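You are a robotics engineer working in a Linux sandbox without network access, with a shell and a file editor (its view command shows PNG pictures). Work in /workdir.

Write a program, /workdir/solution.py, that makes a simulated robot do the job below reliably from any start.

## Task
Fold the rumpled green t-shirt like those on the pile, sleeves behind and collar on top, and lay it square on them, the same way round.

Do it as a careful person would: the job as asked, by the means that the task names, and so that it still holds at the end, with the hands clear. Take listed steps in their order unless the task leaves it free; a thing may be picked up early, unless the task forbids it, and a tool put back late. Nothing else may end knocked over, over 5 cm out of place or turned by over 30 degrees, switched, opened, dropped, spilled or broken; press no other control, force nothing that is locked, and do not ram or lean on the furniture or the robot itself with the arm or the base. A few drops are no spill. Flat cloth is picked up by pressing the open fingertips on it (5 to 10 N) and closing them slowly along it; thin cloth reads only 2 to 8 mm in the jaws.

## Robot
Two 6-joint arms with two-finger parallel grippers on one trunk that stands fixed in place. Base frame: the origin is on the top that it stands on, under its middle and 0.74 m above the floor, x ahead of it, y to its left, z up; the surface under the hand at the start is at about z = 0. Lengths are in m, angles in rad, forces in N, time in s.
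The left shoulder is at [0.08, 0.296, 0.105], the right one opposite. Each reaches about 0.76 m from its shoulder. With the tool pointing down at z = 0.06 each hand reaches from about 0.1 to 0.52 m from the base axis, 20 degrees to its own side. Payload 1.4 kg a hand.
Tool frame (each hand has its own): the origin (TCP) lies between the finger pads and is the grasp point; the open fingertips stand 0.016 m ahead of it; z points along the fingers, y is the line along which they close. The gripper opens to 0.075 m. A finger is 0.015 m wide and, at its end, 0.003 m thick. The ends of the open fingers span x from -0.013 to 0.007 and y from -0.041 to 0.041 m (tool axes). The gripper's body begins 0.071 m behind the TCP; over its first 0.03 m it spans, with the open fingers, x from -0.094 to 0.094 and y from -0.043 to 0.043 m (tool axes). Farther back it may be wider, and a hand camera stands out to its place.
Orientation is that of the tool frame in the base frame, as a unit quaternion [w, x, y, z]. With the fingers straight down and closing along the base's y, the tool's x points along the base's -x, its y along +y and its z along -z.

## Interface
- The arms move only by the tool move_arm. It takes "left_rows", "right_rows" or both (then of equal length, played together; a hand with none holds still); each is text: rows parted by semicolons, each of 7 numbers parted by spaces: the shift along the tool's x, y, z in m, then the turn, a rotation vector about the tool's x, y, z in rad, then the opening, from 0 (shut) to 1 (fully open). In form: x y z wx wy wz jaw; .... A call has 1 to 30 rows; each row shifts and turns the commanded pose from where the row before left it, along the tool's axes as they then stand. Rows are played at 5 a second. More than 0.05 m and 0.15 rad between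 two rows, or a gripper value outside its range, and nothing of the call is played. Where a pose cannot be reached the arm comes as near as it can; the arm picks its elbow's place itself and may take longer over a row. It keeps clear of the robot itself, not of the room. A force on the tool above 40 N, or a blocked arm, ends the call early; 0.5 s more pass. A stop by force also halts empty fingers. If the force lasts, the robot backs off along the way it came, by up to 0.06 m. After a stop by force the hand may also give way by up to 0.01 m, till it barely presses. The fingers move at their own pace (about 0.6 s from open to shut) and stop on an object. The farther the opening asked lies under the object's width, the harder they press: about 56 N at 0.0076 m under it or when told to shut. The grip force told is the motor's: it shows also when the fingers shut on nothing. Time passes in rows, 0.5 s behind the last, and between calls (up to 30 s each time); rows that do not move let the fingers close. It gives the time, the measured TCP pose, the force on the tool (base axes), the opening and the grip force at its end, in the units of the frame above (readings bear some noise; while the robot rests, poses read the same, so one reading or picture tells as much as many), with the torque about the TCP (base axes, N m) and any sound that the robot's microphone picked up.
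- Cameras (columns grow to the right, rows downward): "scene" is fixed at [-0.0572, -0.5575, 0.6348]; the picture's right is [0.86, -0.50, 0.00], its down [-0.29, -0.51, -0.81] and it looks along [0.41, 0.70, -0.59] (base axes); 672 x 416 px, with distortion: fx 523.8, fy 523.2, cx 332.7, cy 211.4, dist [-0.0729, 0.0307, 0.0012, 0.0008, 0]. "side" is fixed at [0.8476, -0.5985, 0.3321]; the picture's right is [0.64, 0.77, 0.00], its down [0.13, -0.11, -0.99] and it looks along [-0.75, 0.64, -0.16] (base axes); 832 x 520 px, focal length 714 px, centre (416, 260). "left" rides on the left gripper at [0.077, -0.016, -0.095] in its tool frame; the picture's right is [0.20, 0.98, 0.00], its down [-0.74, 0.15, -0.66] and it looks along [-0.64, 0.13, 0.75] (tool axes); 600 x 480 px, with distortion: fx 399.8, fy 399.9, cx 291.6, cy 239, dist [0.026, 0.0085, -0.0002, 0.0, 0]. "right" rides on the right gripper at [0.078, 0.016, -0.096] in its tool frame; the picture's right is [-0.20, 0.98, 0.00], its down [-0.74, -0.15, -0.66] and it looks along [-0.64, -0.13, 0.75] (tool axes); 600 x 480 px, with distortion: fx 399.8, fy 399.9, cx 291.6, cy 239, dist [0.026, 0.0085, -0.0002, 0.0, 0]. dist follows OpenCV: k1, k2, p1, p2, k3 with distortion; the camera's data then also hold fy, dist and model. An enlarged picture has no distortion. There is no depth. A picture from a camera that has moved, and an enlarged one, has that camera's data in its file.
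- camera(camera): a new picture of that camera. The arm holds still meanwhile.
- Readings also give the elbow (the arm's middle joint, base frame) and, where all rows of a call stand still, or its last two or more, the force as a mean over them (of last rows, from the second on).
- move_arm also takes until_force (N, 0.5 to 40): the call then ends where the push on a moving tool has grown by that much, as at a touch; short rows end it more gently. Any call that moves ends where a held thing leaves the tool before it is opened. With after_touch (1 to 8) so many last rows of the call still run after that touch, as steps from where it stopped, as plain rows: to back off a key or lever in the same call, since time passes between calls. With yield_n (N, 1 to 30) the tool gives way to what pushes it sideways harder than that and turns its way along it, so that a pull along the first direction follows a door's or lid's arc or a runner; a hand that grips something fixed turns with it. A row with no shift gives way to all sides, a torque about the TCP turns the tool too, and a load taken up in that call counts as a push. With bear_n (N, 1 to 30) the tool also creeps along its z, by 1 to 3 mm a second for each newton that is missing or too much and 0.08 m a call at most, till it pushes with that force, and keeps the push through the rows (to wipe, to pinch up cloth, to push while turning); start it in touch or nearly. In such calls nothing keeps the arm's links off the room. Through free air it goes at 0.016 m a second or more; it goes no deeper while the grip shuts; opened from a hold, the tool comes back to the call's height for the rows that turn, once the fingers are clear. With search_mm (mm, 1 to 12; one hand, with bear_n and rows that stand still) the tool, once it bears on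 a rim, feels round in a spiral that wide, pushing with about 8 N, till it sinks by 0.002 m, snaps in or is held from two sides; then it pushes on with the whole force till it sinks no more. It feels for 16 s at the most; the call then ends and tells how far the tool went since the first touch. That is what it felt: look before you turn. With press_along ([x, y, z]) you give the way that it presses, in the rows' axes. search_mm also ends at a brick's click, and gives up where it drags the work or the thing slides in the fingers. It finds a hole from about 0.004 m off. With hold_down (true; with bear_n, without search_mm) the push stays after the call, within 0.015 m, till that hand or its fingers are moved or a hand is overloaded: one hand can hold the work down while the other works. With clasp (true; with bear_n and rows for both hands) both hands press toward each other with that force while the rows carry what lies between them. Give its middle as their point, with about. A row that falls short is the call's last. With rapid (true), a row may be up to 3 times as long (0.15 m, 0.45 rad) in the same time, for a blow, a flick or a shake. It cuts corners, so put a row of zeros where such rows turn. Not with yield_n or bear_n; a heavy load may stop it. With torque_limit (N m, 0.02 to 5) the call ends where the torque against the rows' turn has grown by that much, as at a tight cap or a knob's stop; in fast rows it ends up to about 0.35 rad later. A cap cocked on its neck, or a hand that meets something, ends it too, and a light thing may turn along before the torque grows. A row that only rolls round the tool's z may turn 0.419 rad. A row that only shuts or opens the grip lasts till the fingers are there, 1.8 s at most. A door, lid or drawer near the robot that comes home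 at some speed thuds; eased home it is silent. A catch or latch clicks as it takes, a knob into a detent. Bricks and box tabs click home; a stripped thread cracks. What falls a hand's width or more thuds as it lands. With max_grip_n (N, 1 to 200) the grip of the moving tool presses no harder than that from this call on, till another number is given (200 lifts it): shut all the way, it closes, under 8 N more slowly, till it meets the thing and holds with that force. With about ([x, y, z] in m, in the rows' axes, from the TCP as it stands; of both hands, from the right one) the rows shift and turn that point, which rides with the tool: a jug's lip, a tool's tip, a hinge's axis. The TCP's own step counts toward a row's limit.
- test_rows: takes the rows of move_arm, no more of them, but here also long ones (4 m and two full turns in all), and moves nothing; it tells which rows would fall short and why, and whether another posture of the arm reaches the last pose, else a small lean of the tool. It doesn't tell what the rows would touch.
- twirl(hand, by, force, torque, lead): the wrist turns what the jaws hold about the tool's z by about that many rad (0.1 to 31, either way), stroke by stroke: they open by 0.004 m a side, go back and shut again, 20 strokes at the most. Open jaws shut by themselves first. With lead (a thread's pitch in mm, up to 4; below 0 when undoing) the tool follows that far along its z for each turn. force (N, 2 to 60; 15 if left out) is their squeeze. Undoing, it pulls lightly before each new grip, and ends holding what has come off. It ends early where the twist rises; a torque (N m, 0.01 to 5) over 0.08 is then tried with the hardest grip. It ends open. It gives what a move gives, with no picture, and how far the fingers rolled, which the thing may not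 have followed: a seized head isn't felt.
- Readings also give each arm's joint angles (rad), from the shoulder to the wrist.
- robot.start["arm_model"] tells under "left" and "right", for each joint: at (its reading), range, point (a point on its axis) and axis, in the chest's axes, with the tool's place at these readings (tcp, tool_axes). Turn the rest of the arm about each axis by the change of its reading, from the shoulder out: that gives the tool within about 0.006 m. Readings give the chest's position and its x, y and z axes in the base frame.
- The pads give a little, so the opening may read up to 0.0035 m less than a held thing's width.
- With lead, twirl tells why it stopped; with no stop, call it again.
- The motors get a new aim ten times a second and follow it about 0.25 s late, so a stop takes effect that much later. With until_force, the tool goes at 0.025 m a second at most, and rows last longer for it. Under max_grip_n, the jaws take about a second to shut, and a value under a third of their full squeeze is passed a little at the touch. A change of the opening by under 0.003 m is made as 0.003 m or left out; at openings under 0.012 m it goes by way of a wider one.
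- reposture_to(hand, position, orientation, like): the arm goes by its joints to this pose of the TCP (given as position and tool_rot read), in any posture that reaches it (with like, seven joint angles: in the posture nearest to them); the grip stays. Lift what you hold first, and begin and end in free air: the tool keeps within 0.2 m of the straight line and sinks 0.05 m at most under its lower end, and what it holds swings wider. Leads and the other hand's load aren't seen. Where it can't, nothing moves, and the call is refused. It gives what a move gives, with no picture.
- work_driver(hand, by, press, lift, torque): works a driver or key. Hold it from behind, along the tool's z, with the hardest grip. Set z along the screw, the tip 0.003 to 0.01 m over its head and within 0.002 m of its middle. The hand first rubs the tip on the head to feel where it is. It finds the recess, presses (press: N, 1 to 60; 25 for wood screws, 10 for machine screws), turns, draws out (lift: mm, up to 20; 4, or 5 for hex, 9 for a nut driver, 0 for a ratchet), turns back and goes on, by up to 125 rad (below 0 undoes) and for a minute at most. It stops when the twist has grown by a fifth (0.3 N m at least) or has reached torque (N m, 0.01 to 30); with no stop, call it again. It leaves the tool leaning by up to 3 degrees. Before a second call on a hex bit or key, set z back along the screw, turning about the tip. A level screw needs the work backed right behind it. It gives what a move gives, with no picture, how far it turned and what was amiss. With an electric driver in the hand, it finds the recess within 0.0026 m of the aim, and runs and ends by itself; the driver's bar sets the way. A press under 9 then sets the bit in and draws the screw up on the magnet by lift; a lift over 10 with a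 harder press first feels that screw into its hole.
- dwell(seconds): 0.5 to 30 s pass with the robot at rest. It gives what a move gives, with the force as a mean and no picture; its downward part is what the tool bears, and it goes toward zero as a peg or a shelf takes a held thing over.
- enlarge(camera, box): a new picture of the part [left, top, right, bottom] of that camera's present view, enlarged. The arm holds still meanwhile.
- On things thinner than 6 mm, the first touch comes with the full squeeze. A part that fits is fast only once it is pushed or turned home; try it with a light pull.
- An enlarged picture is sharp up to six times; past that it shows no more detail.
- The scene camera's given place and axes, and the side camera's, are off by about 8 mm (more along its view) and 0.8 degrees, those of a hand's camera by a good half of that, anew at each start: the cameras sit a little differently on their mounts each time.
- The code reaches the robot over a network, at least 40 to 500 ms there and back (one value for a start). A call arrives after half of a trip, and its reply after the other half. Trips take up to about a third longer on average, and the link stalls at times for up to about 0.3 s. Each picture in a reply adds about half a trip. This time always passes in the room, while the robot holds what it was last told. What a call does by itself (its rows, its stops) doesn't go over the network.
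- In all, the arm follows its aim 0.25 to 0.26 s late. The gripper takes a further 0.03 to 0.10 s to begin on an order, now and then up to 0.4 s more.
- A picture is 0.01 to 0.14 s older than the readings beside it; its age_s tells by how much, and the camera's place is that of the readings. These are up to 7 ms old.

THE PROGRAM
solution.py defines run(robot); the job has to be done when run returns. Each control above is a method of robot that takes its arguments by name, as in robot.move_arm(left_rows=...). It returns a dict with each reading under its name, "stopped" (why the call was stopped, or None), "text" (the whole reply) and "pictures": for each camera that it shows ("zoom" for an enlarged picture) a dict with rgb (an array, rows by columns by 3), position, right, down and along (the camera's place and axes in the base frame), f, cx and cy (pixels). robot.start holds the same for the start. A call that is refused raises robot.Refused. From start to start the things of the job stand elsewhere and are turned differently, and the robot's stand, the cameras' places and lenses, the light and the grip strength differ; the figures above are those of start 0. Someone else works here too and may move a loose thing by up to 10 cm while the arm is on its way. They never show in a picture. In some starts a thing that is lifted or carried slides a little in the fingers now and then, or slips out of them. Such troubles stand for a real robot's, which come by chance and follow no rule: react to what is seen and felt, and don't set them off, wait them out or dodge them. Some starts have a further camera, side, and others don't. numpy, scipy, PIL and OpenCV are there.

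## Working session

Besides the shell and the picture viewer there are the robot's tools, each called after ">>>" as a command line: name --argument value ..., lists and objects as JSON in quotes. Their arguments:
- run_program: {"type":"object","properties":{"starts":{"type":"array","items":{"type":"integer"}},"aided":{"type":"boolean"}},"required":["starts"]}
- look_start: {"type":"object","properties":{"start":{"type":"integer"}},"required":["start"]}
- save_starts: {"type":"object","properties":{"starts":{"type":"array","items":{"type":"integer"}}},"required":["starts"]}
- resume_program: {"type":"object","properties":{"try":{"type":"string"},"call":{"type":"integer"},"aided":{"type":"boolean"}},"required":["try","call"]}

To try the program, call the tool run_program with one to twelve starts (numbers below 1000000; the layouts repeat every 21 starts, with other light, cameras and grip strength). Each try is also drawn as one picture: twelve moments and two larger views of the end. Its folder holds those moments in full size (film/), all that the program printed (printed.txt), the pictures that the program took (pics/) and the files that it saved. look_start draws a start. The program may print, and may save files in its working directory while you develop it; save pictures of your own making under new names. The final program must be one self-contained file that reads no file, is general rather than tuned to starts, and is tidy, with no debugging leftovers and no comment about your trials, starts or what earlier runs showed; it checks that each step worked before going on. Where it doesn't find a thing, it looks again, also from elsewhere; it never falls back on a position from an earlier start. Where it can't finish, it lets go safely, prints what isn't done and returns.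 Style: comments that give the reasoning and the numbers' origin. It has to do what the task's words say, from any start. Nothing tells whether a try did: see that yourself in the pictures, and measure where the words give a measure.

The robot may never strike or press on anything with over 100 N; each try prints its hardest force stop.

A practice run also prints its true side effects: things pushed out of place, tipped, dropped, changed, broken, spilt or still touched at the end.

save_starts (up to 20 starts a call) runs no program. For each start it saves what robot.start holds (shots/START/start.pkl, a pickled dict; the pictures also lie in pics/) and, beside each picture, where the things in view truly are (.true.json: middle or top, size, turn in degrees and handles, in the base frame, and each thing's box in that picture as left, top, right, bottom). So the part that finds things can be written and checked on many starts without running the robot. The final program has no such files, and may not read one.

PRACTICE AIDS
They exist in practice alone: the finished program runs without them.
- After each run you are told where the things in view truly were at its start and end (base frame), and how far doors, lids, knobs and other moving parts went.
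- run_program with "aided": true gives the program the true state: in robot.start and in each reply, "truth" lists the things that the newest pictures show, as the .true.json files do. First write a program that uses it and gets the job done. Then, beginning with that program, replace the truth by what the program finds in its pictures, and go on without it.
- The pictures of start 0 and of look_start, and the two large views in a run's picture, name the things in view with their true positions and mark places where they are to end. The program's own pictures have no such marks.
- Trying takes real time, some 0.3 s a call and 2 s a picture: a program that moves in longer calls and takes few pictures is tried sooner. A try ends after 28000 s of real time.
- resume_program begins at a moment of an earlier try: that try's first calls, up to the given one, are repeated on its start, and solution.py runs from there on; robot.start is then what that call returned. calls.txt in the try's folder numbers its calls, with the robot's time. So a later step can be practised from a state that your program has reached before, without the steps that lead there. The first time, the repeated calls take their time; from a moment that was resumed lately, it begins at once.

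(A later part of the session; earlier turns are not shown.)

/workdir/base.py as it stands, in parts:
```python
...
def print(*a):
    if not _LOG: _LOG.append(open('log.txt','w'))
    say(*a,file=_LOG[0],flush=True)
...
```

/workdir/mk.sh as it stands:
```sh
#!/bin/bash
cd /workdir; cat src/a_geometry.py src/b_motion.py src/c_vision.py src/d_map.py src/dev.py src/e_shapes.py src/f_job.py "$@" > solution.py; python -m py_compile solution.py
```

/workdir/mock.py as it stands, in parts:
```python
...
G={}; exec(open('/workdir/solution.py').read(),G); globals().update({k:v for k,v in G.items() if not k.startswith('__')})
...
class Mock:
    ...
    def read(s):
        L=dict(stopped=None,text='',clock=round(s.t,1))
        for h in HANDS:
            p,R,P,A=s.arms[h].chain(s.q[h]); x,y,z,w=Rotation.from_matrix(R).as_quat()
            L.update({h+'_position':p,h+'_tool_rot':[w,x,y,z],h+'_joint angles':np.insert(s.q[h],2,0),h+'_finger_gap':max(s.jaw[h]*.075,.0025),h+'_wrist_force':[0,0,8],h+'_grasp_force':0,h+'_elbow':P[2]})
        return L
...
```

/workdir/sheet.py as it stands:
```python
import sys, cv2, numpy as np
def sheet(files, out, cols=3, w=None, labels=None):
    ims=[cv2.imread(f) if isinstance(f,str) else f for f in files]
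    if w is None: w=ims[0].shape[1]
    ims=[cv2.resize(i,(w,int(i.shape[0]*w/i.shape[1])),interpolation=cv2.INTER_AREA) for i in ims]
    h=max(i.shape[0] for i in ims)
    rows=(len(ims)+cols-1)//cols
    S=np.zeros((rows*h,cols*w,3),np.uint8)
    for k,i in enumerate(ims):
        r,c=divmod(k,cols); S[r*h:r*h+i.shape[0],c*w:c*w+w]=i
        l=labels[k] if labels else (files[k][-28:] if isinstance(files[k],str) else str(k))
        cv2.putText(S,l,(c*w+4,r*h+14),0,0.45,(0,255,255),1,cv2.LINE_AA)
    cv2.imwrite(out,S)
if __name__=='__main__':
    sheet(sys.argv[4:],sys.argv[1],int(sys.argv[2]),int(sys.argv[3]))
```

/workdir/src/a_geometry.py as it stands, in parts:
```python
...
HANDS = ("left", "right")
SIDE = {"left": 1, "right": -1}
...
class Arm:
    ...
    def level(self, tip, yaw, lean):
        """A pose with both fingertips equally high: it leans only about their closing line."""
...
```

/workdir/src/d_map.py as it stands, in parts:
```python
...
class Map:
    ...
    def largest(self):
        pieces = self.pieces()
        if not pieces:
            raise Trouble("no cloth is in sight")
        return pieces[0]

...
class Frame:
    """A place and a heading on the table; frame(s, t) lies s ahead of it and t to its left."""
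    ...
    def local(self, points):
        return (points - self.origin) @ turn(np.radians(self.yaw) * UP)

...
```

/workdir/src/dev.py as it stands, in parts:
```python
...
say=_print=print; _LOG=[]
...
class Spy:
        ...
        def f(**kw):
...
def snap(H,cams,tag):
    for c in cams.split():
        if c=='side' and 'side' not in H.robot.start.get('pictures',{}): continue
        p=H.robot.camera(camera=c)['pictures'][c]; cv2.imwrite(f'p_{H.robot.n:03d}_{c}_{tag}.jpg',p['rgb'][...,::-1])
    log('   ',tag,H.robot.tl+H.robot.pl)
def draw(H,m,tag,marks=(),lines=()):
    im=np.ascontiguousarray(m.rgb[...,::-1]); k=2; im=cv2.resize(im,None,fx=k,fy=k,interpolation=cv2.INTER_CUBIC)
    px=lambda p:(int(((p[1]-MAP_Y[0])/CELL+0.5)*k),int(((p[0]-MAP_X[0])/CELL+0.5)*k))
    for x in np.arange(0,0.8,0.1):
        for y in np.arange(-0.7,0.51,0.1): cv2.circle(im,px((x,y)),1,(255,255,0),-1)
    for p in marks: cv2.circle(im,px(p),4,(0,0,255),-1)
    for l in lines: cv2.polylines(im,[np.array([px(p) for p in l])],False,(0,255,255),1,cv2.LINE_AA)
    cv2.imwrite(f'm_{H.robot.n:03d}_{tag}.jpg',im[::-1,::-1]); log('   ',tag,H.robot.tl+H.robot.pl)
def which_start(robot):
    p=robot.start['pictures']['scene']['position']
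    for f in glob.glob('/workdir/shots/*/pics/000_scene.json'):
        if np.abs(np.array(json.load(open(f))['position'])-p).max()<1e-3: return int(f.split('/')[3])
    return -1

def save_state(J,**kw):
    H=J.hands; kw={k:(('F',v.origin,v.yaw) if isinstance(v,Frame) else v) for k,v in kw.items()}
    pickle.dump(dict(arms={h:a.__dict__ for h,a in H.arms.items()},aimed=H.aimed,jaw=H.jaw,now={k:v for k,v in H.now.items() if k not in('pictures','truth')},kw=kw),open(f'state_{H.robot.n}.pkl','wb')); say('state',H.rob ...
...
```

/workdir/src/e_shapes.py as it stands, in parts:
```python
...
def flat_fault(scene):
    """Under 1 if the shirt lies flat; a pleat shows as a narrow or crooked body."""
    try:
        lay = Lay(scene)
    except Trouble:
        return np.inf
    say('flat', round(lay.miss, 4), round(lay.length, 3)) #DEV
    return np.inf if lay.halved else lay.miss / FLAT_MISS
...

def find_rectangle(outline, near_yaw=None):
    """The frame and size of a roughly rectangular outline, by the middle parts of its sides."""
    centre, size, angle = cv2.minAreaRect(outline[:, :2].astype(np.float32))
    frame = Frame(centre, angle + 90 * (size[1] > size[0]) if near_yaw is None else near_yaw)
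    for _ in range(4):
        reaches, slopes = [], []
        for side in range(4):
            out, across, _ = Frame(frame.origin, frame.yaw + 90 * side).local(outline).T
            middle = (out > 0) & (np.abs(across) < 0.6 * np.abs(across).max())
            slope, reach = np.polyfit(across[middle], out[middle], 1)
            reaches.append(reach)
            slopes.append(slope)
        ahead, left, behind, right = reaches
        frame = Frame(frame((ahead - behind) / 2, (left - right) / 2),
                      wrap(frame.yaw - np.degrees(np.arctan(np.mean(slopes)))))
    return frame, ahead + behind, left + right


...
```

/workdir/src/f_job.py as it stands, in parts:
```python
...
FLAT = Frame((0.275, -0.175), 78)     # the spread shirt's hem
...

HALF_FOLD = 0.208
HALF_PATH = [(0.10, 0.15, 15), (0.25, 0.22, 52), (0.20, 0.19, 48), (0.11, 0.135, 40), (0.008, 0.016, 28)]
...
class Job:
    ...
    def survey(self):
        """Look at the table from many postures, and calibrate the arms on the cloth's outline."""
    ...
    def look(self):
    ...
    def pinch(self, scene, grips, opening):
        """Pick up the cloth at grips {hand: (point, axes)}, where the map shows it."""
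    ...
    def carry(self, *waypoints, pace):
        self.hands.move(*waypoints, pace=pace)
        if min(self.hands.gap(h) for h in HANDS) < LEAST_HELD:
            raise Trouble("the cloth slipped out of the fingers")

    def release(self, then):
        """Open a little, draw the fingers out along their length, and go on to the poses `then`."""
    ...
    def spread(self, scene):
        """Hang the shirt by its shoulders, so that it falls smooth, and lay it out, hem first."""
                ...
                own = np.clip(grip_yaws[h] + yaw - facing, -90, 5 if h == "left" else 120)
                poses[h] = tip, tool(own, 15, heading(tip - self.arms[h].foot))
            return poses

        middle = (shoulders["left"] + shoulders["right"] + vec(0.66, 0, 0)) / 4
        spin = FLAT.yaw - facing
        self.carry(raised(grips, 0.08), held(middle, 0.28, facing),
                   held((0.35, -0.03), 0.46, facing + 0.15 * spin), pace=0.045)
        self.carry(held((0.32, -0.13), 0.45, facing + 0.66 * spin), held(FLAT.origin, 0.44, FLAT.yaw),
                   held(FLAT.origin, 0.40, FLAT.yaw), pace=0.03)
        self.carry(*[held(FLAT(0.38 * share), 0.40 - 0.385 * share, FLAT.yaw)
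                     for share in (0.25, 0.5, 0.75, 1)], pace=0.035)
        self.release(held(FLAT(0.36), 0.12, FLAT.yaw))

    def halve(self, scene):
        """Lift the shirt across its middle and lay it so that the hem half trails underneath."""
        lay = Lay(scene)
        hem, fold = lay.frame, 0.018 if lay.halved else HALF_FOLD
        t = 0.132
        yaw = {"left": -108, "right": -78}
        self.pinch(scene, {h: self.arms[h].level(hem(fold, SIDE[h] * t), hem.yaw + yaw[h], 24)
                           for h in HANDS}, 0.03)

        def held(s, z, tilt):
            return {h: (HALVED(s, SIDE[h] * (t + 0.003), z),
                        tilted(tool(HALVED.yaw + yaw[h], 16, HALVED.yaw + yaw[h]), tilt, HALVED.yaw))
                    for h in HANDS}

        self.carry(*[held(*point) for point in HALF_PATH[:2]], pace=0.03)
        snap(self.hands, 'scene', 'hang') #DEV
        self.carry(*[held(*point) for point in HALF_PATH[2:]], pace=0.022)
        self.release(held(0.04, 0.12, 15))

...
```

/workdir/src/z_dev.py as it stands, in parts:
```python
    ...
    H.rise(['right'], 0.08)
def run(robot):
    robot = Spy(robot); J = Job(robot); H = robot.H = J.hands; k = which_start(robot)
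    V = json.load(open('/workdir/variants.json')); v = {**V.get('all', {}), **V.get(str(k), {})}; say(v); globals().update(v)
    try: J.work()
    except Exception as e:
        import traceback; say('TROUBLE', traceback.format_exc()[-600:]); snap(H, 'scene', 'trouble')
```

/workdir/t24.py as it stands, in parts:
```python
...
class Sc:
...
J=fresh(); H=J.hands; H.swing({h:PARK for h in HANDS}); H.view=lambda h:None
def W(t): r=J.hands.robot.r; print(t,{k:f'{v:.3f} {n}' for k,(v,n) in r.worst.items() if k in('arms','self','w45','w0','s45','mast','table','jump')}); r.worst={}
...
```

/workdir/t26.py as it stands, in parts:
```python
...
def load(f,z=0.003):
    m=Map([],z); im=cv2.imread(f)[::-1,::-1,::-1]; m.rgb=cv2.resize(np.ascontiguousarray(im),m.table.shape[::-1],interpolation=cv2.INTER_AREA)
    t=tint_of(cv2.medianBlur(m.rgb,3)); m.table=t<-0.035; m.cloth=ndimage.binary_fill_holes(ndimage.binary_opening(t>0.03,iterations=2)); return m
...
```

View /workdir/v/a.png

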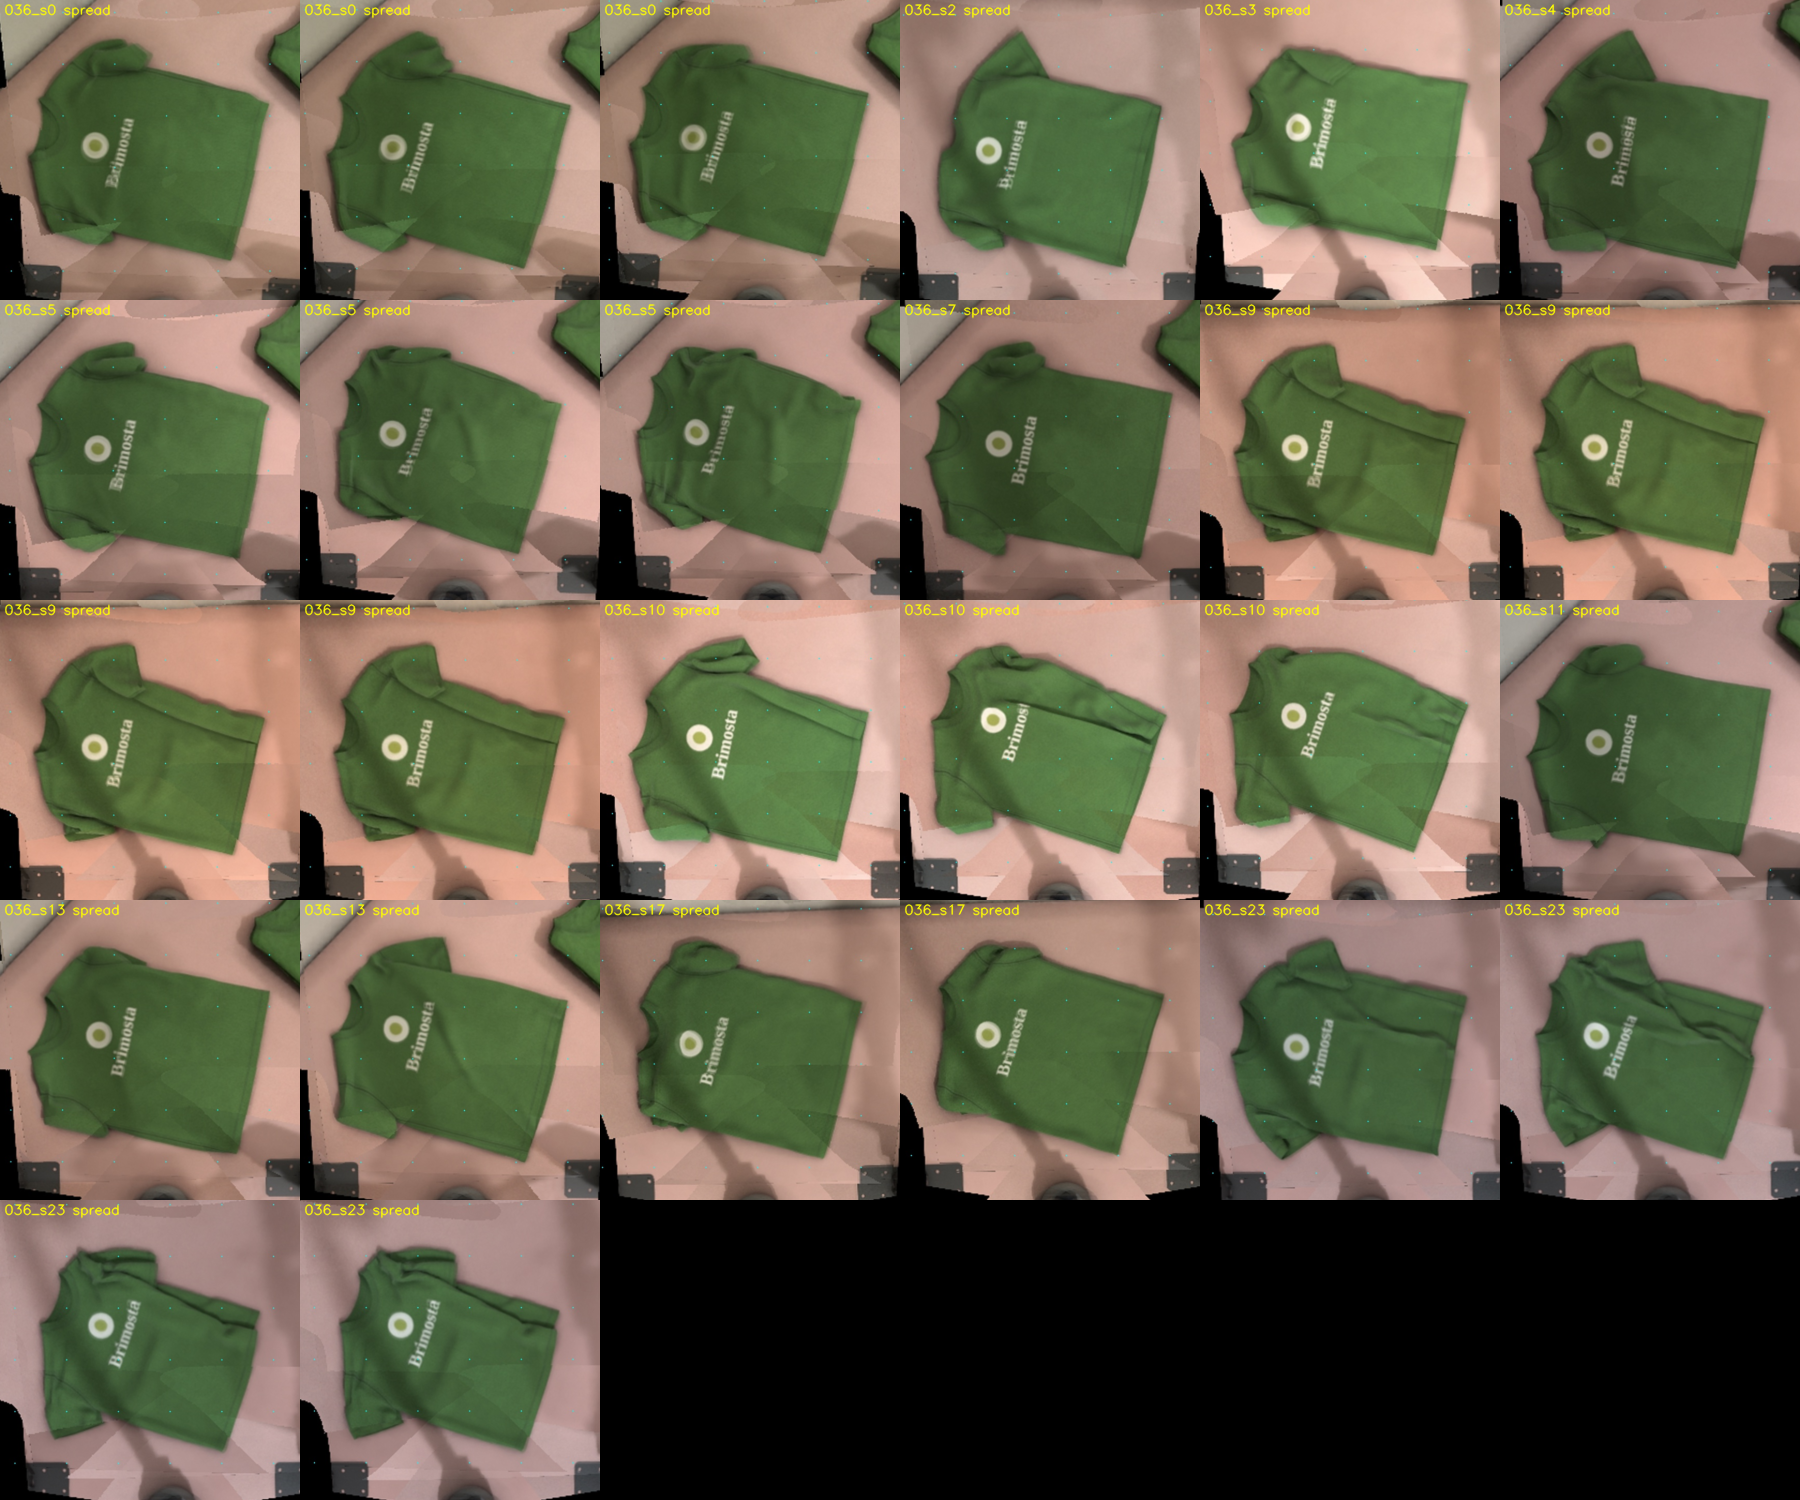

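```bash
cd /workdir; ls runs/036_start9/pics | head -40 | tr '\n' ' '; ls runs/036_start9/film; cat lib.py | head -30
```

```text
000_left.json 000_left.png 000_right.json 000_right.png 000_scene.json 000_scene.png 000_side.json 000_side.png 004_left.json 004_left.png 006_left.json 006_left.png 009_left.json 009_left.png 012_left.json 012_left.png 014_left.json 014_left.png 017_left.json 017_left.png 019_left.json 019_left.png 023_right.json 023_right.png 025_right.json 025_right.png 028_right.json 028_right.png 031_right.json 031_right.png 033_right.json 033_right.png 036_right.json 036_right.png 038_right.json 038_right.png 043_left.json 043_left.png 044_right.json 044_right.png 00_0s.png
01_11s.png
02_24s.png
03_47s.png
04_63s.png
05_75s.png
06_90s.png
07_109s.png
08_123s.png
09_147s.png
10_164s.png
11_167s.png
for _f in ('a_geometry','b_motion','c_vision','d_map'): exec(open(f'/workdir/src/{_f}.py').read())
import glob,pickle,sys,re
from sheet import sheet
```

```bash
cd /workdir && ls runs/036_start9/pics | grep png | tr '\n' ' ' | cut -c380-700; python - <<'E'
from lib import *
fs=['runs/036_start9/pics/000_scene.png','runs/036_start9/film/04_63s.png','runs/036_start9/film/05_75s.png','runs/036_start9/p_089_scene_trouble.jpg']+sorted(glob.glob('runs/036_start9/pics/05[0-9]_*.png'))[:2]
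sheet([cv2.imread(f) for f in fs],'v/a.png',3,620,[f[-18:] for f in fs])
E
```

```text
91_right.png 093_right.png 096_left.png 098_left.png 103_right.png 105_right.png 108_left.png 110_left.png 111_scene.png 
```

View /workdir/v/a.png

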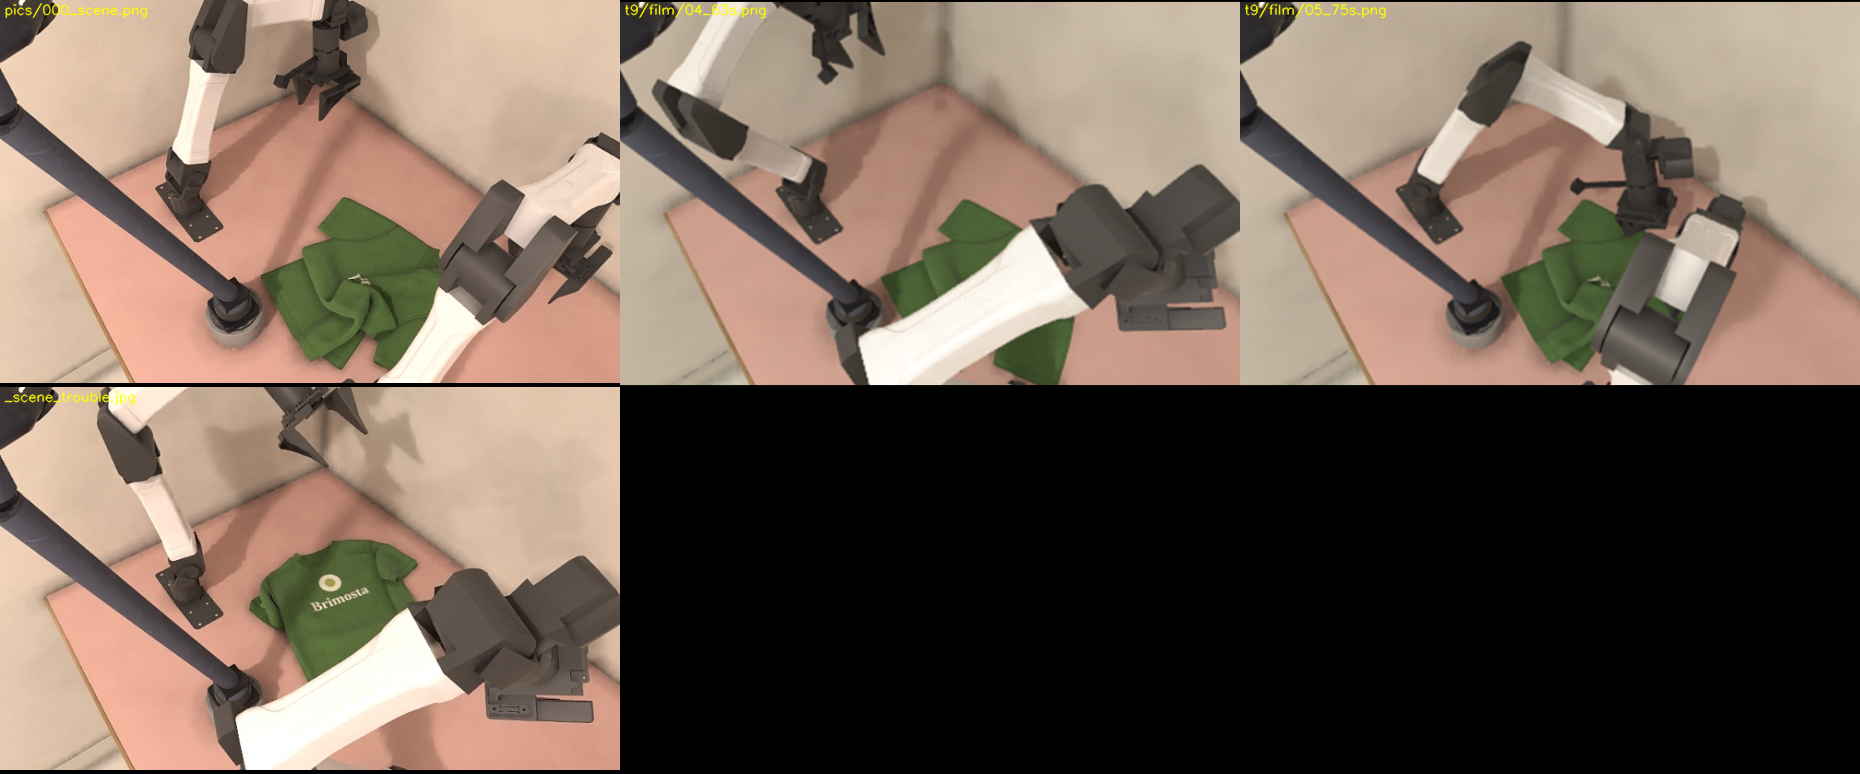

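```bash
cd /workdir && python - <<'E'
from lib import *
fs=['runs/036_start9/pics/103_right.png','runs/036_start9/pics/105_right.png']
for s in (10,23,5):
    g=sorted(glob.glob(f'runs/036_start{s}/pics/0[5-7][0-9]_right.png')); print(g); fs.append(g[1])
sheet([cv2.imread(f) for f in fs],'v/a.png',3,600,[f[9:] for f in fs])
E
```

```text
['runs/036_start10/pics/066_right.png', 'runs/036_start10/pics/068_right.png', 'runs/036_start10/pics/076_right.png']
['runs/036_start23/pics/066_right.png', 'runs/036_start23/pics/068_right.png', 'runs/036_start23/pics/076_right.png']
['runs/036_start5/pics/066_right.png', 'runs/036_start5/pics/068_right.png', 'runs/036_start5/pics/076_right.png']
```

View /workdir/v/a.png

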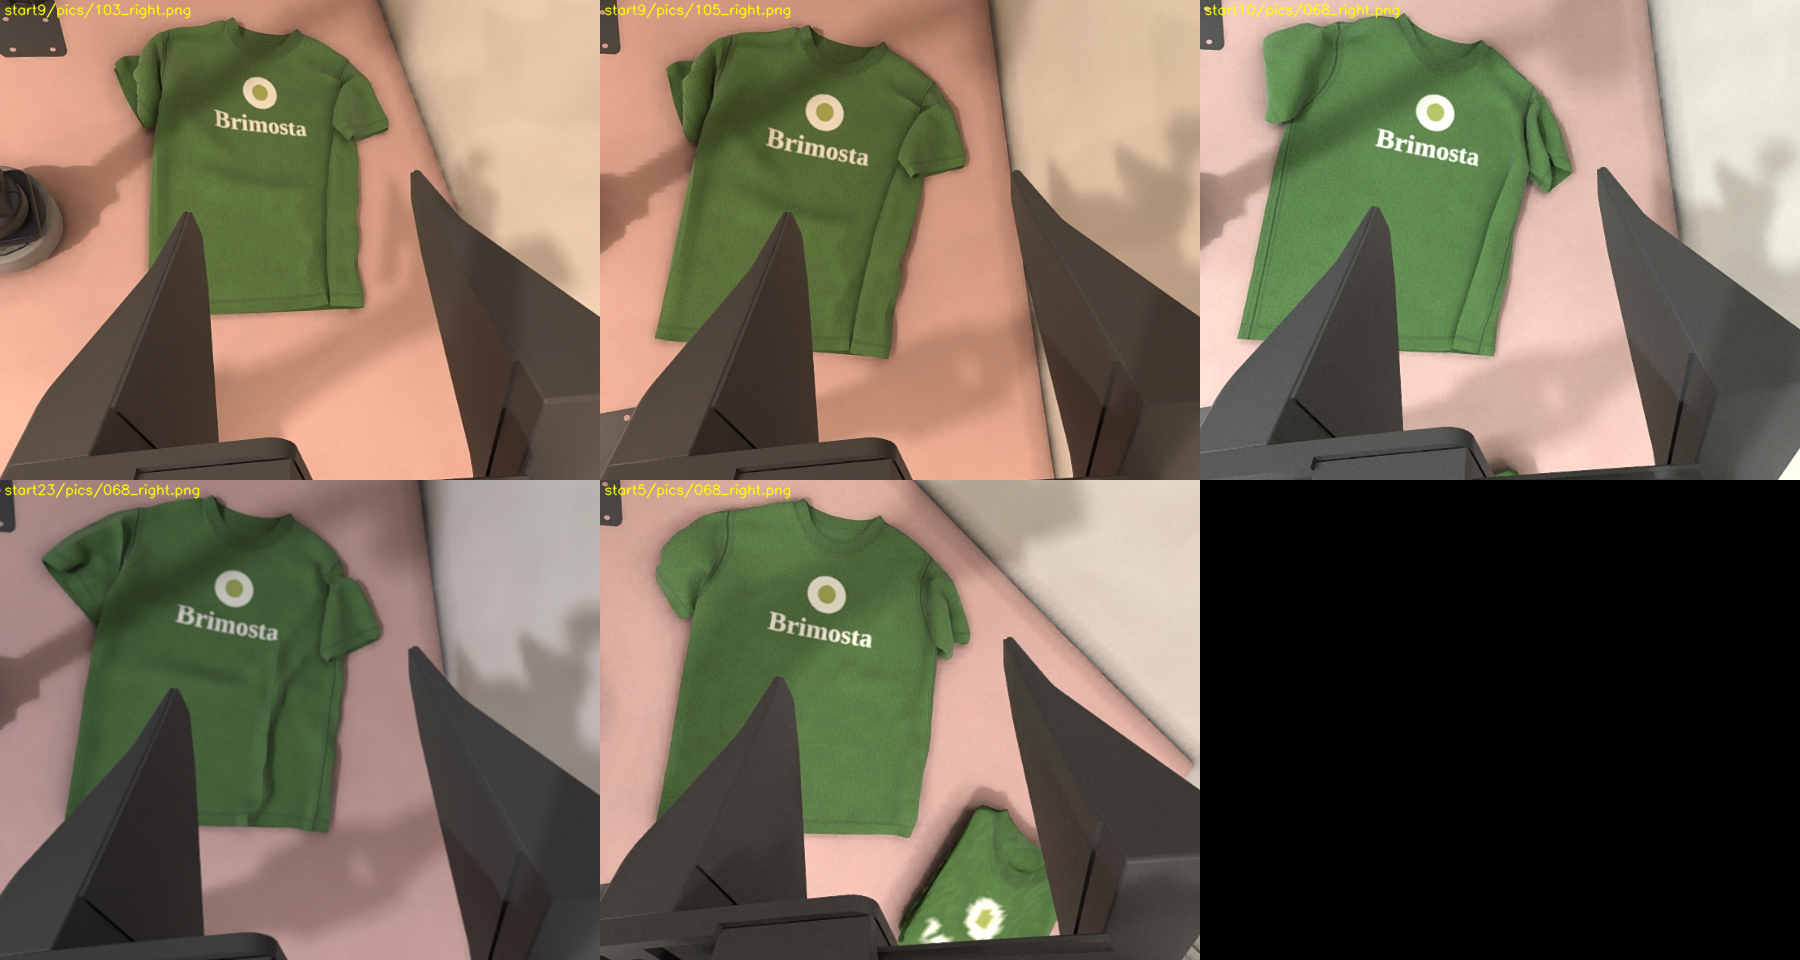

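```bash
cd /workdir && python - <<'E'
p='src/e_shapes.py'; s=open(p).read()
s=s.replace('''def find_rectangle(''','''def find_hem_corners(scene):
    outline = scene.outline(scene.largest())
    s, t, _ = FLAT.local(outline).T
    return {h: outline[np.argmax(0.7 * SIDE[h] * t - s)] for h in HANDS}


def find_rectangle(''')
open(p,'w').write(s)
p='src/f_job.py'; s=open(p).read()
s=s.replace('''    def halve(self, scene):''','''    def stretch(self, scene):
        """Take the hem by its corners and draw it wide and long, which pulls out pleats."""
        corners = find_hem_corners(scene)
        yaw = {"left": FLAT.yaw - 165, "right": FLAT.yaw - 78}
        self.pinch(scene, {h: self.arms[h].level(Frame(corners[h], FLAT.yaw)(0.027, -SIDE[h] * 0.022),
                                                 yaw[h], 20) for h in HANDS}, 0.03)

        def held(s, t, z):
            return {h: self.arms[h].level(FLAT(s, SIDE[h] * t, z), yaw[h], 20) for h in HANDS}

        self.carry(*[held(*point) for point in STRETCH_PATH], pace=0.02)
        self.release(held(0.02, 0.135, 0.12))

    def halve(self, scene):''')
s=s.replace("HALF_FOLD = 0.208","STRETCH_PATH = [(0.05, 0.13, 0.09), (0.05, 0.137, 0.09), (0.025, 0.137, 0.035), (0.012, 0.137, 0.014)]\nHALF_FOLD = 0.208")
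s=s.replace("""        self.carry(held((0.32, -0.13)""","""        snap(self.hands, 'scene side', 'up') #DEV
        self.carry(held((0.32, -0.13)""")
s=s.replace("""        self.carry(*[held(FLAT(0.38 * share)""","""        snap(self.hands, 'scene side', 'down') #DEV
        self.carry(*[held(FLAT(0.38 * share)""")
open(p,'w').write(s)
open('src/z_spread.py','w').write('''def run(robot):
    robot = Spy(robot); J = Job(robot); H = robot.H = J.hands; k = which_start(robot)
    V = json.load(open('/workdir/variants.json')); v = {**V.get('all', {}), **V.get(str(k), {})}; globals().update(v)
    def true():
        t = robot.truth; o = np.array(t['own_corners']); n = np.array(t['neck'])
        say('  true hem', round(np.linalg.norm(o[0]-o[1]), 3), 'len', round(np.linalg.norm(n-(o[0]+o[1])/2), 3), t['lies_open'], t['top_z'])
    try:
        scene = J.survey(); J.spread(scene); scene = J.look(); draw(H, scene, 'spread'); flat_fault(scene); true(); save_state(J)
        J.stretch(scene); scene = J.look(); draw(H, scene, 'spread'); flat_fault(scene); true()
    except Exception as e:
        import traceback; say('TROUBLE', traceback.format_exc()[-300:]); snap(H, 'scene', 'trouble')
''')
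E
./mk.sh src/z_spread.py; cat > t29.py <<'E'
exec(open('/workdir/t24.py').read().split("if __name__")[0])
J.hands.robot.r.quiet=True; W('')
for ds,dl,dr in ((0,.16,-.16),(.04,.14,-.12),(-.01,.18,-.14),(0.02,.13,-.18)):
    G['find_hem_corners']=lambda s:{'left':FLAT(ds,dl),'right':FLAT(ds,dr)}
    J.look(); W('look'); J.stretch(Sc()); W('stretch'); J.look()
E
python t29.py
```

```text
1 {'l': [243, 302, 309], 'r': [243, -301, 309]} ['w45 -0.045 lw2']
 {'jump': '-0.118 r', 'arms': '0.391 cam/cam', 'w45': '-0.045 lw2', 's45': '0.115 lelbow', 'w0': '0.093 rw2', 'table': '0.103 rupper', 'mast': '0.189 lelbow', 'self': '0.070 r'}
look {'jump': '-0.175 r', 'arms': '0.269 cam/cam', 'w45': '0.107 lw2', 's45': '0.045 lelbow', 'w0': '0.224 rw2', 'table': '0.097 rupper', 'mast': '0.130 rcam', 'self': '0.106 l'}
stretch {'jump': '-0.134 r', 'arms': '0.037 body/cam', 'w45': '0.116 lw2', 's45': '0.175 lelbow', 'w0': '0.120 rw2', 'table': '0.032 rfinger', 'mast': '0.049 lbody', 'self': '0.106 r'}
look {'jump': '-0.175 r', 'arms': '0.016 body/cam', 'w45': '0.091 lbody', 's45': '0.045 lelbow', 'w0': '0.138 rbody', 'table': '0.097 rupper', 'mast': '0.098 lbody', 'self': '0.096 l'}
stretch {'jump': '-0.135 r', 'arms': '-0.005 body/cam', 'w45': '0.116 lw2', 's45': '0.174 lelbow', 'w0': '0.120 rw2', 'table': '0.032 rfinger', 'mast': '0.054 lbody', 'self': '0.107 r'}
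look {'jump': '-0.175 r', 'arms': '0.016 body/cam', 'w45': '0.091 lbody', 's45': '0.045 lelbow', 'w0': '0.138 rbody', 'table': '0.097 rupper', 'mast': '0.098 lbody', 'self': '0.096 l'}
stretch {'jump': '-0.138 r', 'arms': '0.034 body/cam', 'w45': '0.117 lw2', 's45': '0.175 lelbow', 'w0': '0.120 rw2', 'table': '0.032 rfinger', 'mast': '0.030 lbody', 'self': '0.106 r'}
look {'jump': '-0.175 r', 'arms': '0.016 body/cam', 'w45': '0.091 lbody', 's45': '0.045 lelbow', 'w0': '0.138 rbody', 'table': '0.097 rupper', 'mast': '0.098 lbody', 'self': '0.096 l'}
stretch {'jump': '-0.130 r', 'arms': '0.034 body/cam', 'w45': '0.115 lw2', 's45': '0.175 lelbow', 'w0': '0.099 rw2', 'table': '0.032 rfinger', 'mast': '0.054 lbody', 'self': '0.107 r'}
```

```bash
cd /workdir && sed -i 's/"right": FLAT.yaw - 78}/"right": FLAT.yaw - 50}/; s/yaw\[h\], 20) for h in HANDS}/yaw[h], 12) for h in HANDS}/' src/f_job.py && ./mk.sh src/z_spread.py && python t29.py | tail -8 | cut -c1-230
```

```text
look {'jump': '-0.175 r', 'arms': '0.269 cam/cam', 'w45': '0.107 lw2', 's45': '0.045 lelbow', 'w0': '0.224 rw2', 'table': '0.097 rupper', 'mast': '0.130 rcam', 'self': '0.106 l'}
stretch {'jump': '-0.129 r', 'arms': '0.009 w2/elbow', 'w45': '0.116 lw2', 's45': '0.177 lelbow', 'w0': '0.094 rw2', 'table': '0.034 rfinger', 'mast': '0.057 lbody', 'self': '0.088 r'}
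look {'jump': '-0.175 r', 'arms': '0.041 w2/fore', 'w45': '0.091 lbody', 's45': '0.045 lelbow', 'w0': '0.114 rw2', 'table': '0.097 rupper', 'mast': '0.093 lfore', 'self': '0.086 l'}
stretch {'jump': '-0.131 r', 'arms': '0.009 w2/elbow', 'w45': '0.115 lw2', 's45': '0.176 lelbow', 'w0': '0.094 rw2', 'table': '0.034 rfinger', 'mast': '0.063 lfore', 'self': '0.093 r'}
look {'jump': '-0.175 r', 'arms': '0.041 w2/fore', 'w45': '0.091 lbody', 's45': '0.045 lelbow', 'w0': '0.115 rw2', 'table': '0.097 rupper', 'mast': '0.093 lfore', 'self': '0.086 l'}
stretch {'jump': '-0.132 r', 'arms': '0.009 w2/elbow', 'w45': '0.116 lw2', 's45': '0.177 lelbow', 'w0': '0.094 rw2', 'table': '0.034 rfinger', 'mast': '0.040 lbody', 'self': '0.086 r'}
look {'jump': '-0.175 l', 'arms': '0.041 w2/fore', 'w45': '0.091 lbody', 's45': '0.045 lelbow', 'w0': '0.114 rw2', 'table': '0.097 rupper', 'mast': '0.093 lfore', 'self': '0.086 l'}
stretch {'jump': '-0.127 r', 'arms': '0.009 w2/elbow', 'w45': '0.115 lw2', 's45': '0.177 lelbow', 'w0': '0.073 rw2', 'table': '0.034 rfinger', 'mast': '0.063 lfore', 'self': '0.091 r'}
```

```bash
cd /workdir && sed -i 's/yaw\[h\], 12) for h in HANDS}/yaw[h], lean[h]) for h in HANDS}/; s/^\(        \)yaw = {"left": FLAT.yaw - 165, "right": FLAT.yaw - 50}/&\n\1lean = {"left": 24, "right": 12}/' src/f_job.py && ./mk.sh src/z_spread.py && python t29.py | grep stretch | cut -c1-230
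```

```text
stretch {'jump': '-0.129 r', 'arms': '0.044 w2/elbow', 'w45': '0.116 lw2', 's45': '0.175 lelbow', 'w0': '0.094 rw2', 'table': '0.031 lfinger', 'mast': '0.046 lbody', 'self': '0.088 r'}
stretch {'jump': '-0.132 l', 'arms': '0.044 w2/elbow', 'w45': '0.116 lw2', 's45': '0.173 lelbow', 'w0': '0.094 rw2', 'table': '0.031 lfinger', 'mast': '0.050 lbody', 'self': '0.093 r'}
stretch {'jump': '-0.132 r', 'arms': '0.044 w2/elbow', 'w45': '0.117 lw2', 's45': '0.175 lelbow', 'w0': '0.094 rw2', 'table': '0.031 lfinger', 'mast': '0.026 lbody', 'self': '0.086 r'}
stretch {'jump': '-0.129 l', 'arms': '0.044 w2/elbow', 'w45': '0.115 lw2', 's45': '0.174 lelbow', 'w0': '0.073 rw2', 'table': '0.031 lfinger', 'mast': '0.050 lbody', 'self': '0.091 r'}
```

>>> run_program --starts '[9,10,23,5,17,0,30,31]' --aided true

```text
start 9: the program ran to its end; ended at 164 s after 89 calls; force stops 0; side effects: none; picture: runs/037_start9/film.png
truly, at the start (base frame, m): green t-shirt middle [0.221, -0.092, 0.009], its own corners (two of the hem, then the upper outer ends) [[0.087, 0.056, 0.002], [0.09, -0.184, 0.002], [0.199, -0.3, 0.002], [0.354, 0.102, 0.003]], the middle of its top edge [0.378, -0.162, 0.002], 64% lying open; folded green t-shirt middle [0.198, -0.517, 0.031], turned -89.0 degrees; folded green t-shirt middle [0.209, -0.524, 0.01], turned -91.0 degrees
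truly, at the end (base frame, m): green t-shirt middle [0.314, 0.007, 0.008], its own corners (two of the hem, then the upper outer ends) [[0.147, -0.172, 0.002], [0.381, -0.187, 0.002], [0.496, 0.034, 0.015], [0.164, 0.153, 0.013]], the middle of its top edge [0.338, 0.159, 0.002], 76% lying open; folded green t-shirt middle [0.198, -0.517, 0.031], turned -89.0 degrees; folded green t-shirt middle [0.209, -0.524, 0.01], turned -91.0 degrees
gaps 0.0019 0.0022
  true hem 0.225 len 0.374 0.81 0.048
state 62
gaps 0.0026 0.0024
  true hem 0.234 len 0.346 0.76 0.038

start 10: the program ran to its end; ended at 89 s after 47 calls; force stops 1, the hardest at 40 N; side effects: promo tee is still touched; picture: runs/037_start10/film.png
truly, at the start (base frame, m): green t-shirt middle [0.291, 0.029, 0.009], its own corners (two of the hem, then the upper outer ends) [[0.136, 0.155, 0.002], [0.176, -0.082, 0.002], [0.302, -0.179, 0.002], [0.392, 0.242, 0.003]], the middle of its top edge [0.457, -0.016, 0.002], 64% lying open; folded green t-shirt middle [0.298, -0.417, 0.031], turned -89.0 degrees; folded green t-shirt middle [0.309, -0.424, 0.01], turned -91.0 degrees
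truly, at the end (base frame, m): green t-shirt middle [0.294, -0.143, 0.283], its own corners (two of the hem, then the upper outer ends) [[0.153, -0.053, 0.08], [0.39, -0.246, 0.07], [0.459, -0.267, 0.384], [0.157, -0.047, 0.344]], the middle of its top edge [0.313, -0.118, 0.379], 17% lying open
gaps 0.0019 0.0015
TROUBLE ^^^^^^^^^^
  File "solution.py", line 184, in call
    raise Trouble(self.now["stopped"] or "a pose was out of reach")
<run_path>.Trouble: stopped in row 18 (left hand): the force on the tool passed its limit at 40 N (the readings are from after the stop); the commanded pose is now the measured one

start 23: the program ran to its end; ended at 173 s after 101 calls; force stops 0; side effects: none; picture: runs/037_start23/film.png
truly, at the start (base frame, m): green t-shirt middle [0.291, -0.058, 0.009], its own corners (two of the hem, then the upper outer ends) [[0.174, 0.104, 0.002], [0.151, -0.135, 0.002], [0.247, -0.262, 0.002], [0.444, 0.121, 0.003]], the middle of its top edge [0.44, -0.145, 0.002], 63% lying open; folded green t-shirt middle [0.248, -0.467, 0.031], turned -89.0 degrees; folded green t-shirt middle [0.259, -0.474, 0.01], turned -91.0 degrees
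truly, at the end (base frame, m): green t-shirt middle [0.313, 0.017, 0.005], its own corners (two of the hem, then the upper outer ends) [[0.121, -0.164, 0.003], [0.411, -0.219, 0.006], [0.55, 0.078, 0.014], [0.178, 0.132, 0.001]], the middle of its top edge [0.344, 0.213, 0.004], 92% lying open; folded green t-shirt middle [0.248, -0.467, 0.031], turned -89.0 degrees; folded green t-shirt middle [0.259, -0.474, 0.01], turned -91.0 degrees
gaps 0.0026 0.0029
flat 0.0074 0.4
  true hem 0.31 len 0.388 0.86 0.032
state 61
gaps 0.0 0.0026
gaps 0.0029 0.0026
flat 0.0095 0.409
  true hem 0.295 len 0.412 0.92 0.031

start 5: the program ran to its end; ended at 159 s after 87 calls; force stops 0; side effects: none; picture: runs/037_start5/film.png
truly, at the start (base frame, m): green t-shirt middle [0.228, -0.015, 0.009], its own corners (two of the hem, then the upper outer ends) [[0.035, -0.062, 0.002], [0.247, -0.174, 0.002], [0.401, -0.133, 0.002], [0.121, 0.195, 0.003]], the middle of its top edge [0.365, 0.09, 0.002], 64% lying open; folded green t-shirt middle [0.506, -0.296, 0.031], turned -44.0 degrees; folded green t-shirt middle [0.519, -0.294, 0.01], turned -46.0 degrees
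truly, at the end (base frame, m): green t-shirt middle [0.307, 0.013, 0.005], its own corners (two of the hem, then the upper outer ends) [[0.115, -0.177, 0.002], [0.402, -0.221, 0.002], [0.516, 0.043, 0.014], [0.174, 0.146, 0.001]], the middle of its top edge [0.343, 0.209, 0.003], 93% lying open; folded green t-shirt middle [0.506, -0.296, 0.031], turned -44.0 degrees; folded green t-shirt middle [0.519, -0.294, 0.01], turned -46.0 degrees
gaps 0.0032 0.0038
flat 0.0032 0.425
  true hem 0.322 len 0.427 0.94 0.035
state 61
gaps 0.0022 0.0032
flat 0.0086 0.412
  true hem 0.29 len 0.417 0.93 0.033

start 17: the program ran to its end; ended at 164 s after 85 calls; force stops 0; side effects: none; picture: runs/037_start17/film.png
truly, at the start (base frame, m): green t-shirt middle [0.279, -0.172, 0.009], its own corners (two of the hem, then the upper outer ends) [[0.107, -0.072, 0.002], [0.182, -0.3, 0.002], [0.322, -0.377, 0.002], [0.347, 0.054, 0.003]], the middle of its top edge [0.45, -0.191, 0.002], 64% lying open; folded green t-shirt middle [0.198, -0.517, 0.031], turned -89.0 degrees
truly, at the end (base frame, m): green t-shirt middle [0.317, 0.019, 0.006], its own corners (two of the hem, then the upper outer ends) [[0.132, -0.158, 0.002], [0.371, -0.228, 0.013], [0.532, 0.029, 0.013], [0.2, 0.165, 0.001]], the middle of its top edge [0.374, 0.209, 0.002], 86% lying open; folded green t-shirt middle [0.198, -0.517, 0.031], turned -89.0 degrees; folded green t-shirt middle [0.209, -0.524, 0.01], turned -91.0 degrees
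gaps 0.0023 0.0027
  true hem 0.232 len 0.419 0.82 0.034
state 61
gaps 0.0027 0.002
  true hem 0.249 len 0.42 0.86 0.03

start 0: the program ran to its end; ended at 152 s after 90 calls; force stops 0; side effects: none; picture: runs/037_start0/film.png
truly, at the start (base frame, m): green t-shirt middle [0.252, 0.024, 0.009], its own corners (two of the hem, then the upper outer ends) [[0.054, 0.009, 0.002], [0.245, -0.136, 0.002], [0.403, -0.12, 0.002], [0.18, 0.248, 0.003]], the middle of its top edge [0.404, 0.105, 0.002], 64% lying open; folded green t-shirt middle [0.506, -0.296, 0.031], turned -44.0 degrees; folded green t-shirt middle [0.519, -0.294, 0.01], turned -46.0 degrees
truly, at the end (base frame, m): green t-shirt middle [0.315, 0.023, 0.005], its own corners (two of the hem, then the upper outer ends) [[0.14, -0.173, 0.002], [0.421, -0.207, 0.002], [0.505, 0.036, 0.006], [0.192, 0.164, 0.003]], the middle of its top edge [0.352, 0.221, 0.002], 90% lying open; folded green t-shirt middle [0.506, -0.296, 0.031], turned -44.0 degrees; folded green t-shirt middle [0.519, -0.294, 0.01], turned -46.0 degrees
gaps 0.0038 0.0027
flat 0.0059 0.425
  true hem 0.321 len 0.425 0.92 0.024
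state 61
gaps 0.003 0.003
flat 0.0104 0.415
  true hem 0.283 len 0.417 0.9 0.024

start 30: the program ran to its end; ended at 153 s after 90 calls; force stops 0; side effects: none; picture: runs/037_start30/film.png
truly, at the start (base frame, m): green t-shirt middle [0.221, -0.092, 0.009], its own corners (two of the hem, then the upper outer ends) [[0.087, 0.056, 0.002], [0.09, -0.184, 0.002], [0.199, -0.3, 0.002], [0.354, 0.102, 0.003]], the middle of its top edge [0.378, -0.162, 0.002], 64% lying open; folded green t-shirt middle [0.198, -0.517, 0.031], turned -89.0 degrees; folded green t-shirt middle [0.209, -0.524, 0.01], turned -91.0 degrees
truly, at the end (base frame, m): green t-shirt middle [0.303, 0.012, 0.006], its own corners (two of the hem, then the upper outer ends) [[0.114, -0.166, 0.006], [0.399, -0.227, 0.002], [0.522, 0.033, 0.001], [0.156, 0.164, 0.001]], the middle of its top edge [0.353, 0.172, 0.002], 88% lying open; folded green t-shirt middle [0.198, -0.517, 0.031], turned -89.0 degrees; folded green t-shirt middle [0.209, -0.524, 0.01], turned -91.0 degrees
gaps 0.0036 0.0016
flat 0.0028 0.398
  true hem 0.304 len 0.382 0.88 0.023
state 61
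gaps 0.0032 0.0032
flat 0.0052 0.395
  true hem 0.291 len 0.381 0.88 0.022

start 31: the program ran to its end; ended at 158 s after 90 calls; force stops 0; side effects: none; picture: runs/037_start31/film.png
truly, at the start (base frame, m): green t-shirt middle [0.291, 0.029, 0.009], its own corners (two of the hem, then the upper outer ends) [[0.136, 0.155, 0.002], [0.176, -0.082, 0.002], [0.302, -0.179, 0.002], [0.392, 0.242, 0.003]], the middle of its top edge [0.457, -0.016, 0.002], 64% lying open; folded green t-shirt middle [0.298, -0.417, 0.031], turned -89.0 degrees; folded green t-shirt middle [0.309, -0.424, 0.01], turned -91.0 degrees
truly, at the end (base frame, m): green t-shirt middle [0.312, 0.019, 0.004], its own corners (two of the hem, then the upper outer ends) [[0.114, -0.163, 0.002], [0.408, -0.228, 0.01], [0.559, 0.068, 0.013], [0.207, 0.156, 0.001]], the middle of its top edge [0.356, 0.213, 0.002], 94% lying open; folded green t-shirt middle [0.298, -0.417, 0.031], turned -89.0 degrees; folded green t-shirt middle [0.309, -0.424, 0.01], turned -91.0 degrees
gaps 0.0027 0.0025
flat 0.0018 0.426
  true hem 0.322 len 0.422 0.93 0.031
state 62
gaps 0.002 0.003
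flat 0.0064 0.421
  true hem 0.301 len 0.419 0.94 0.023
```

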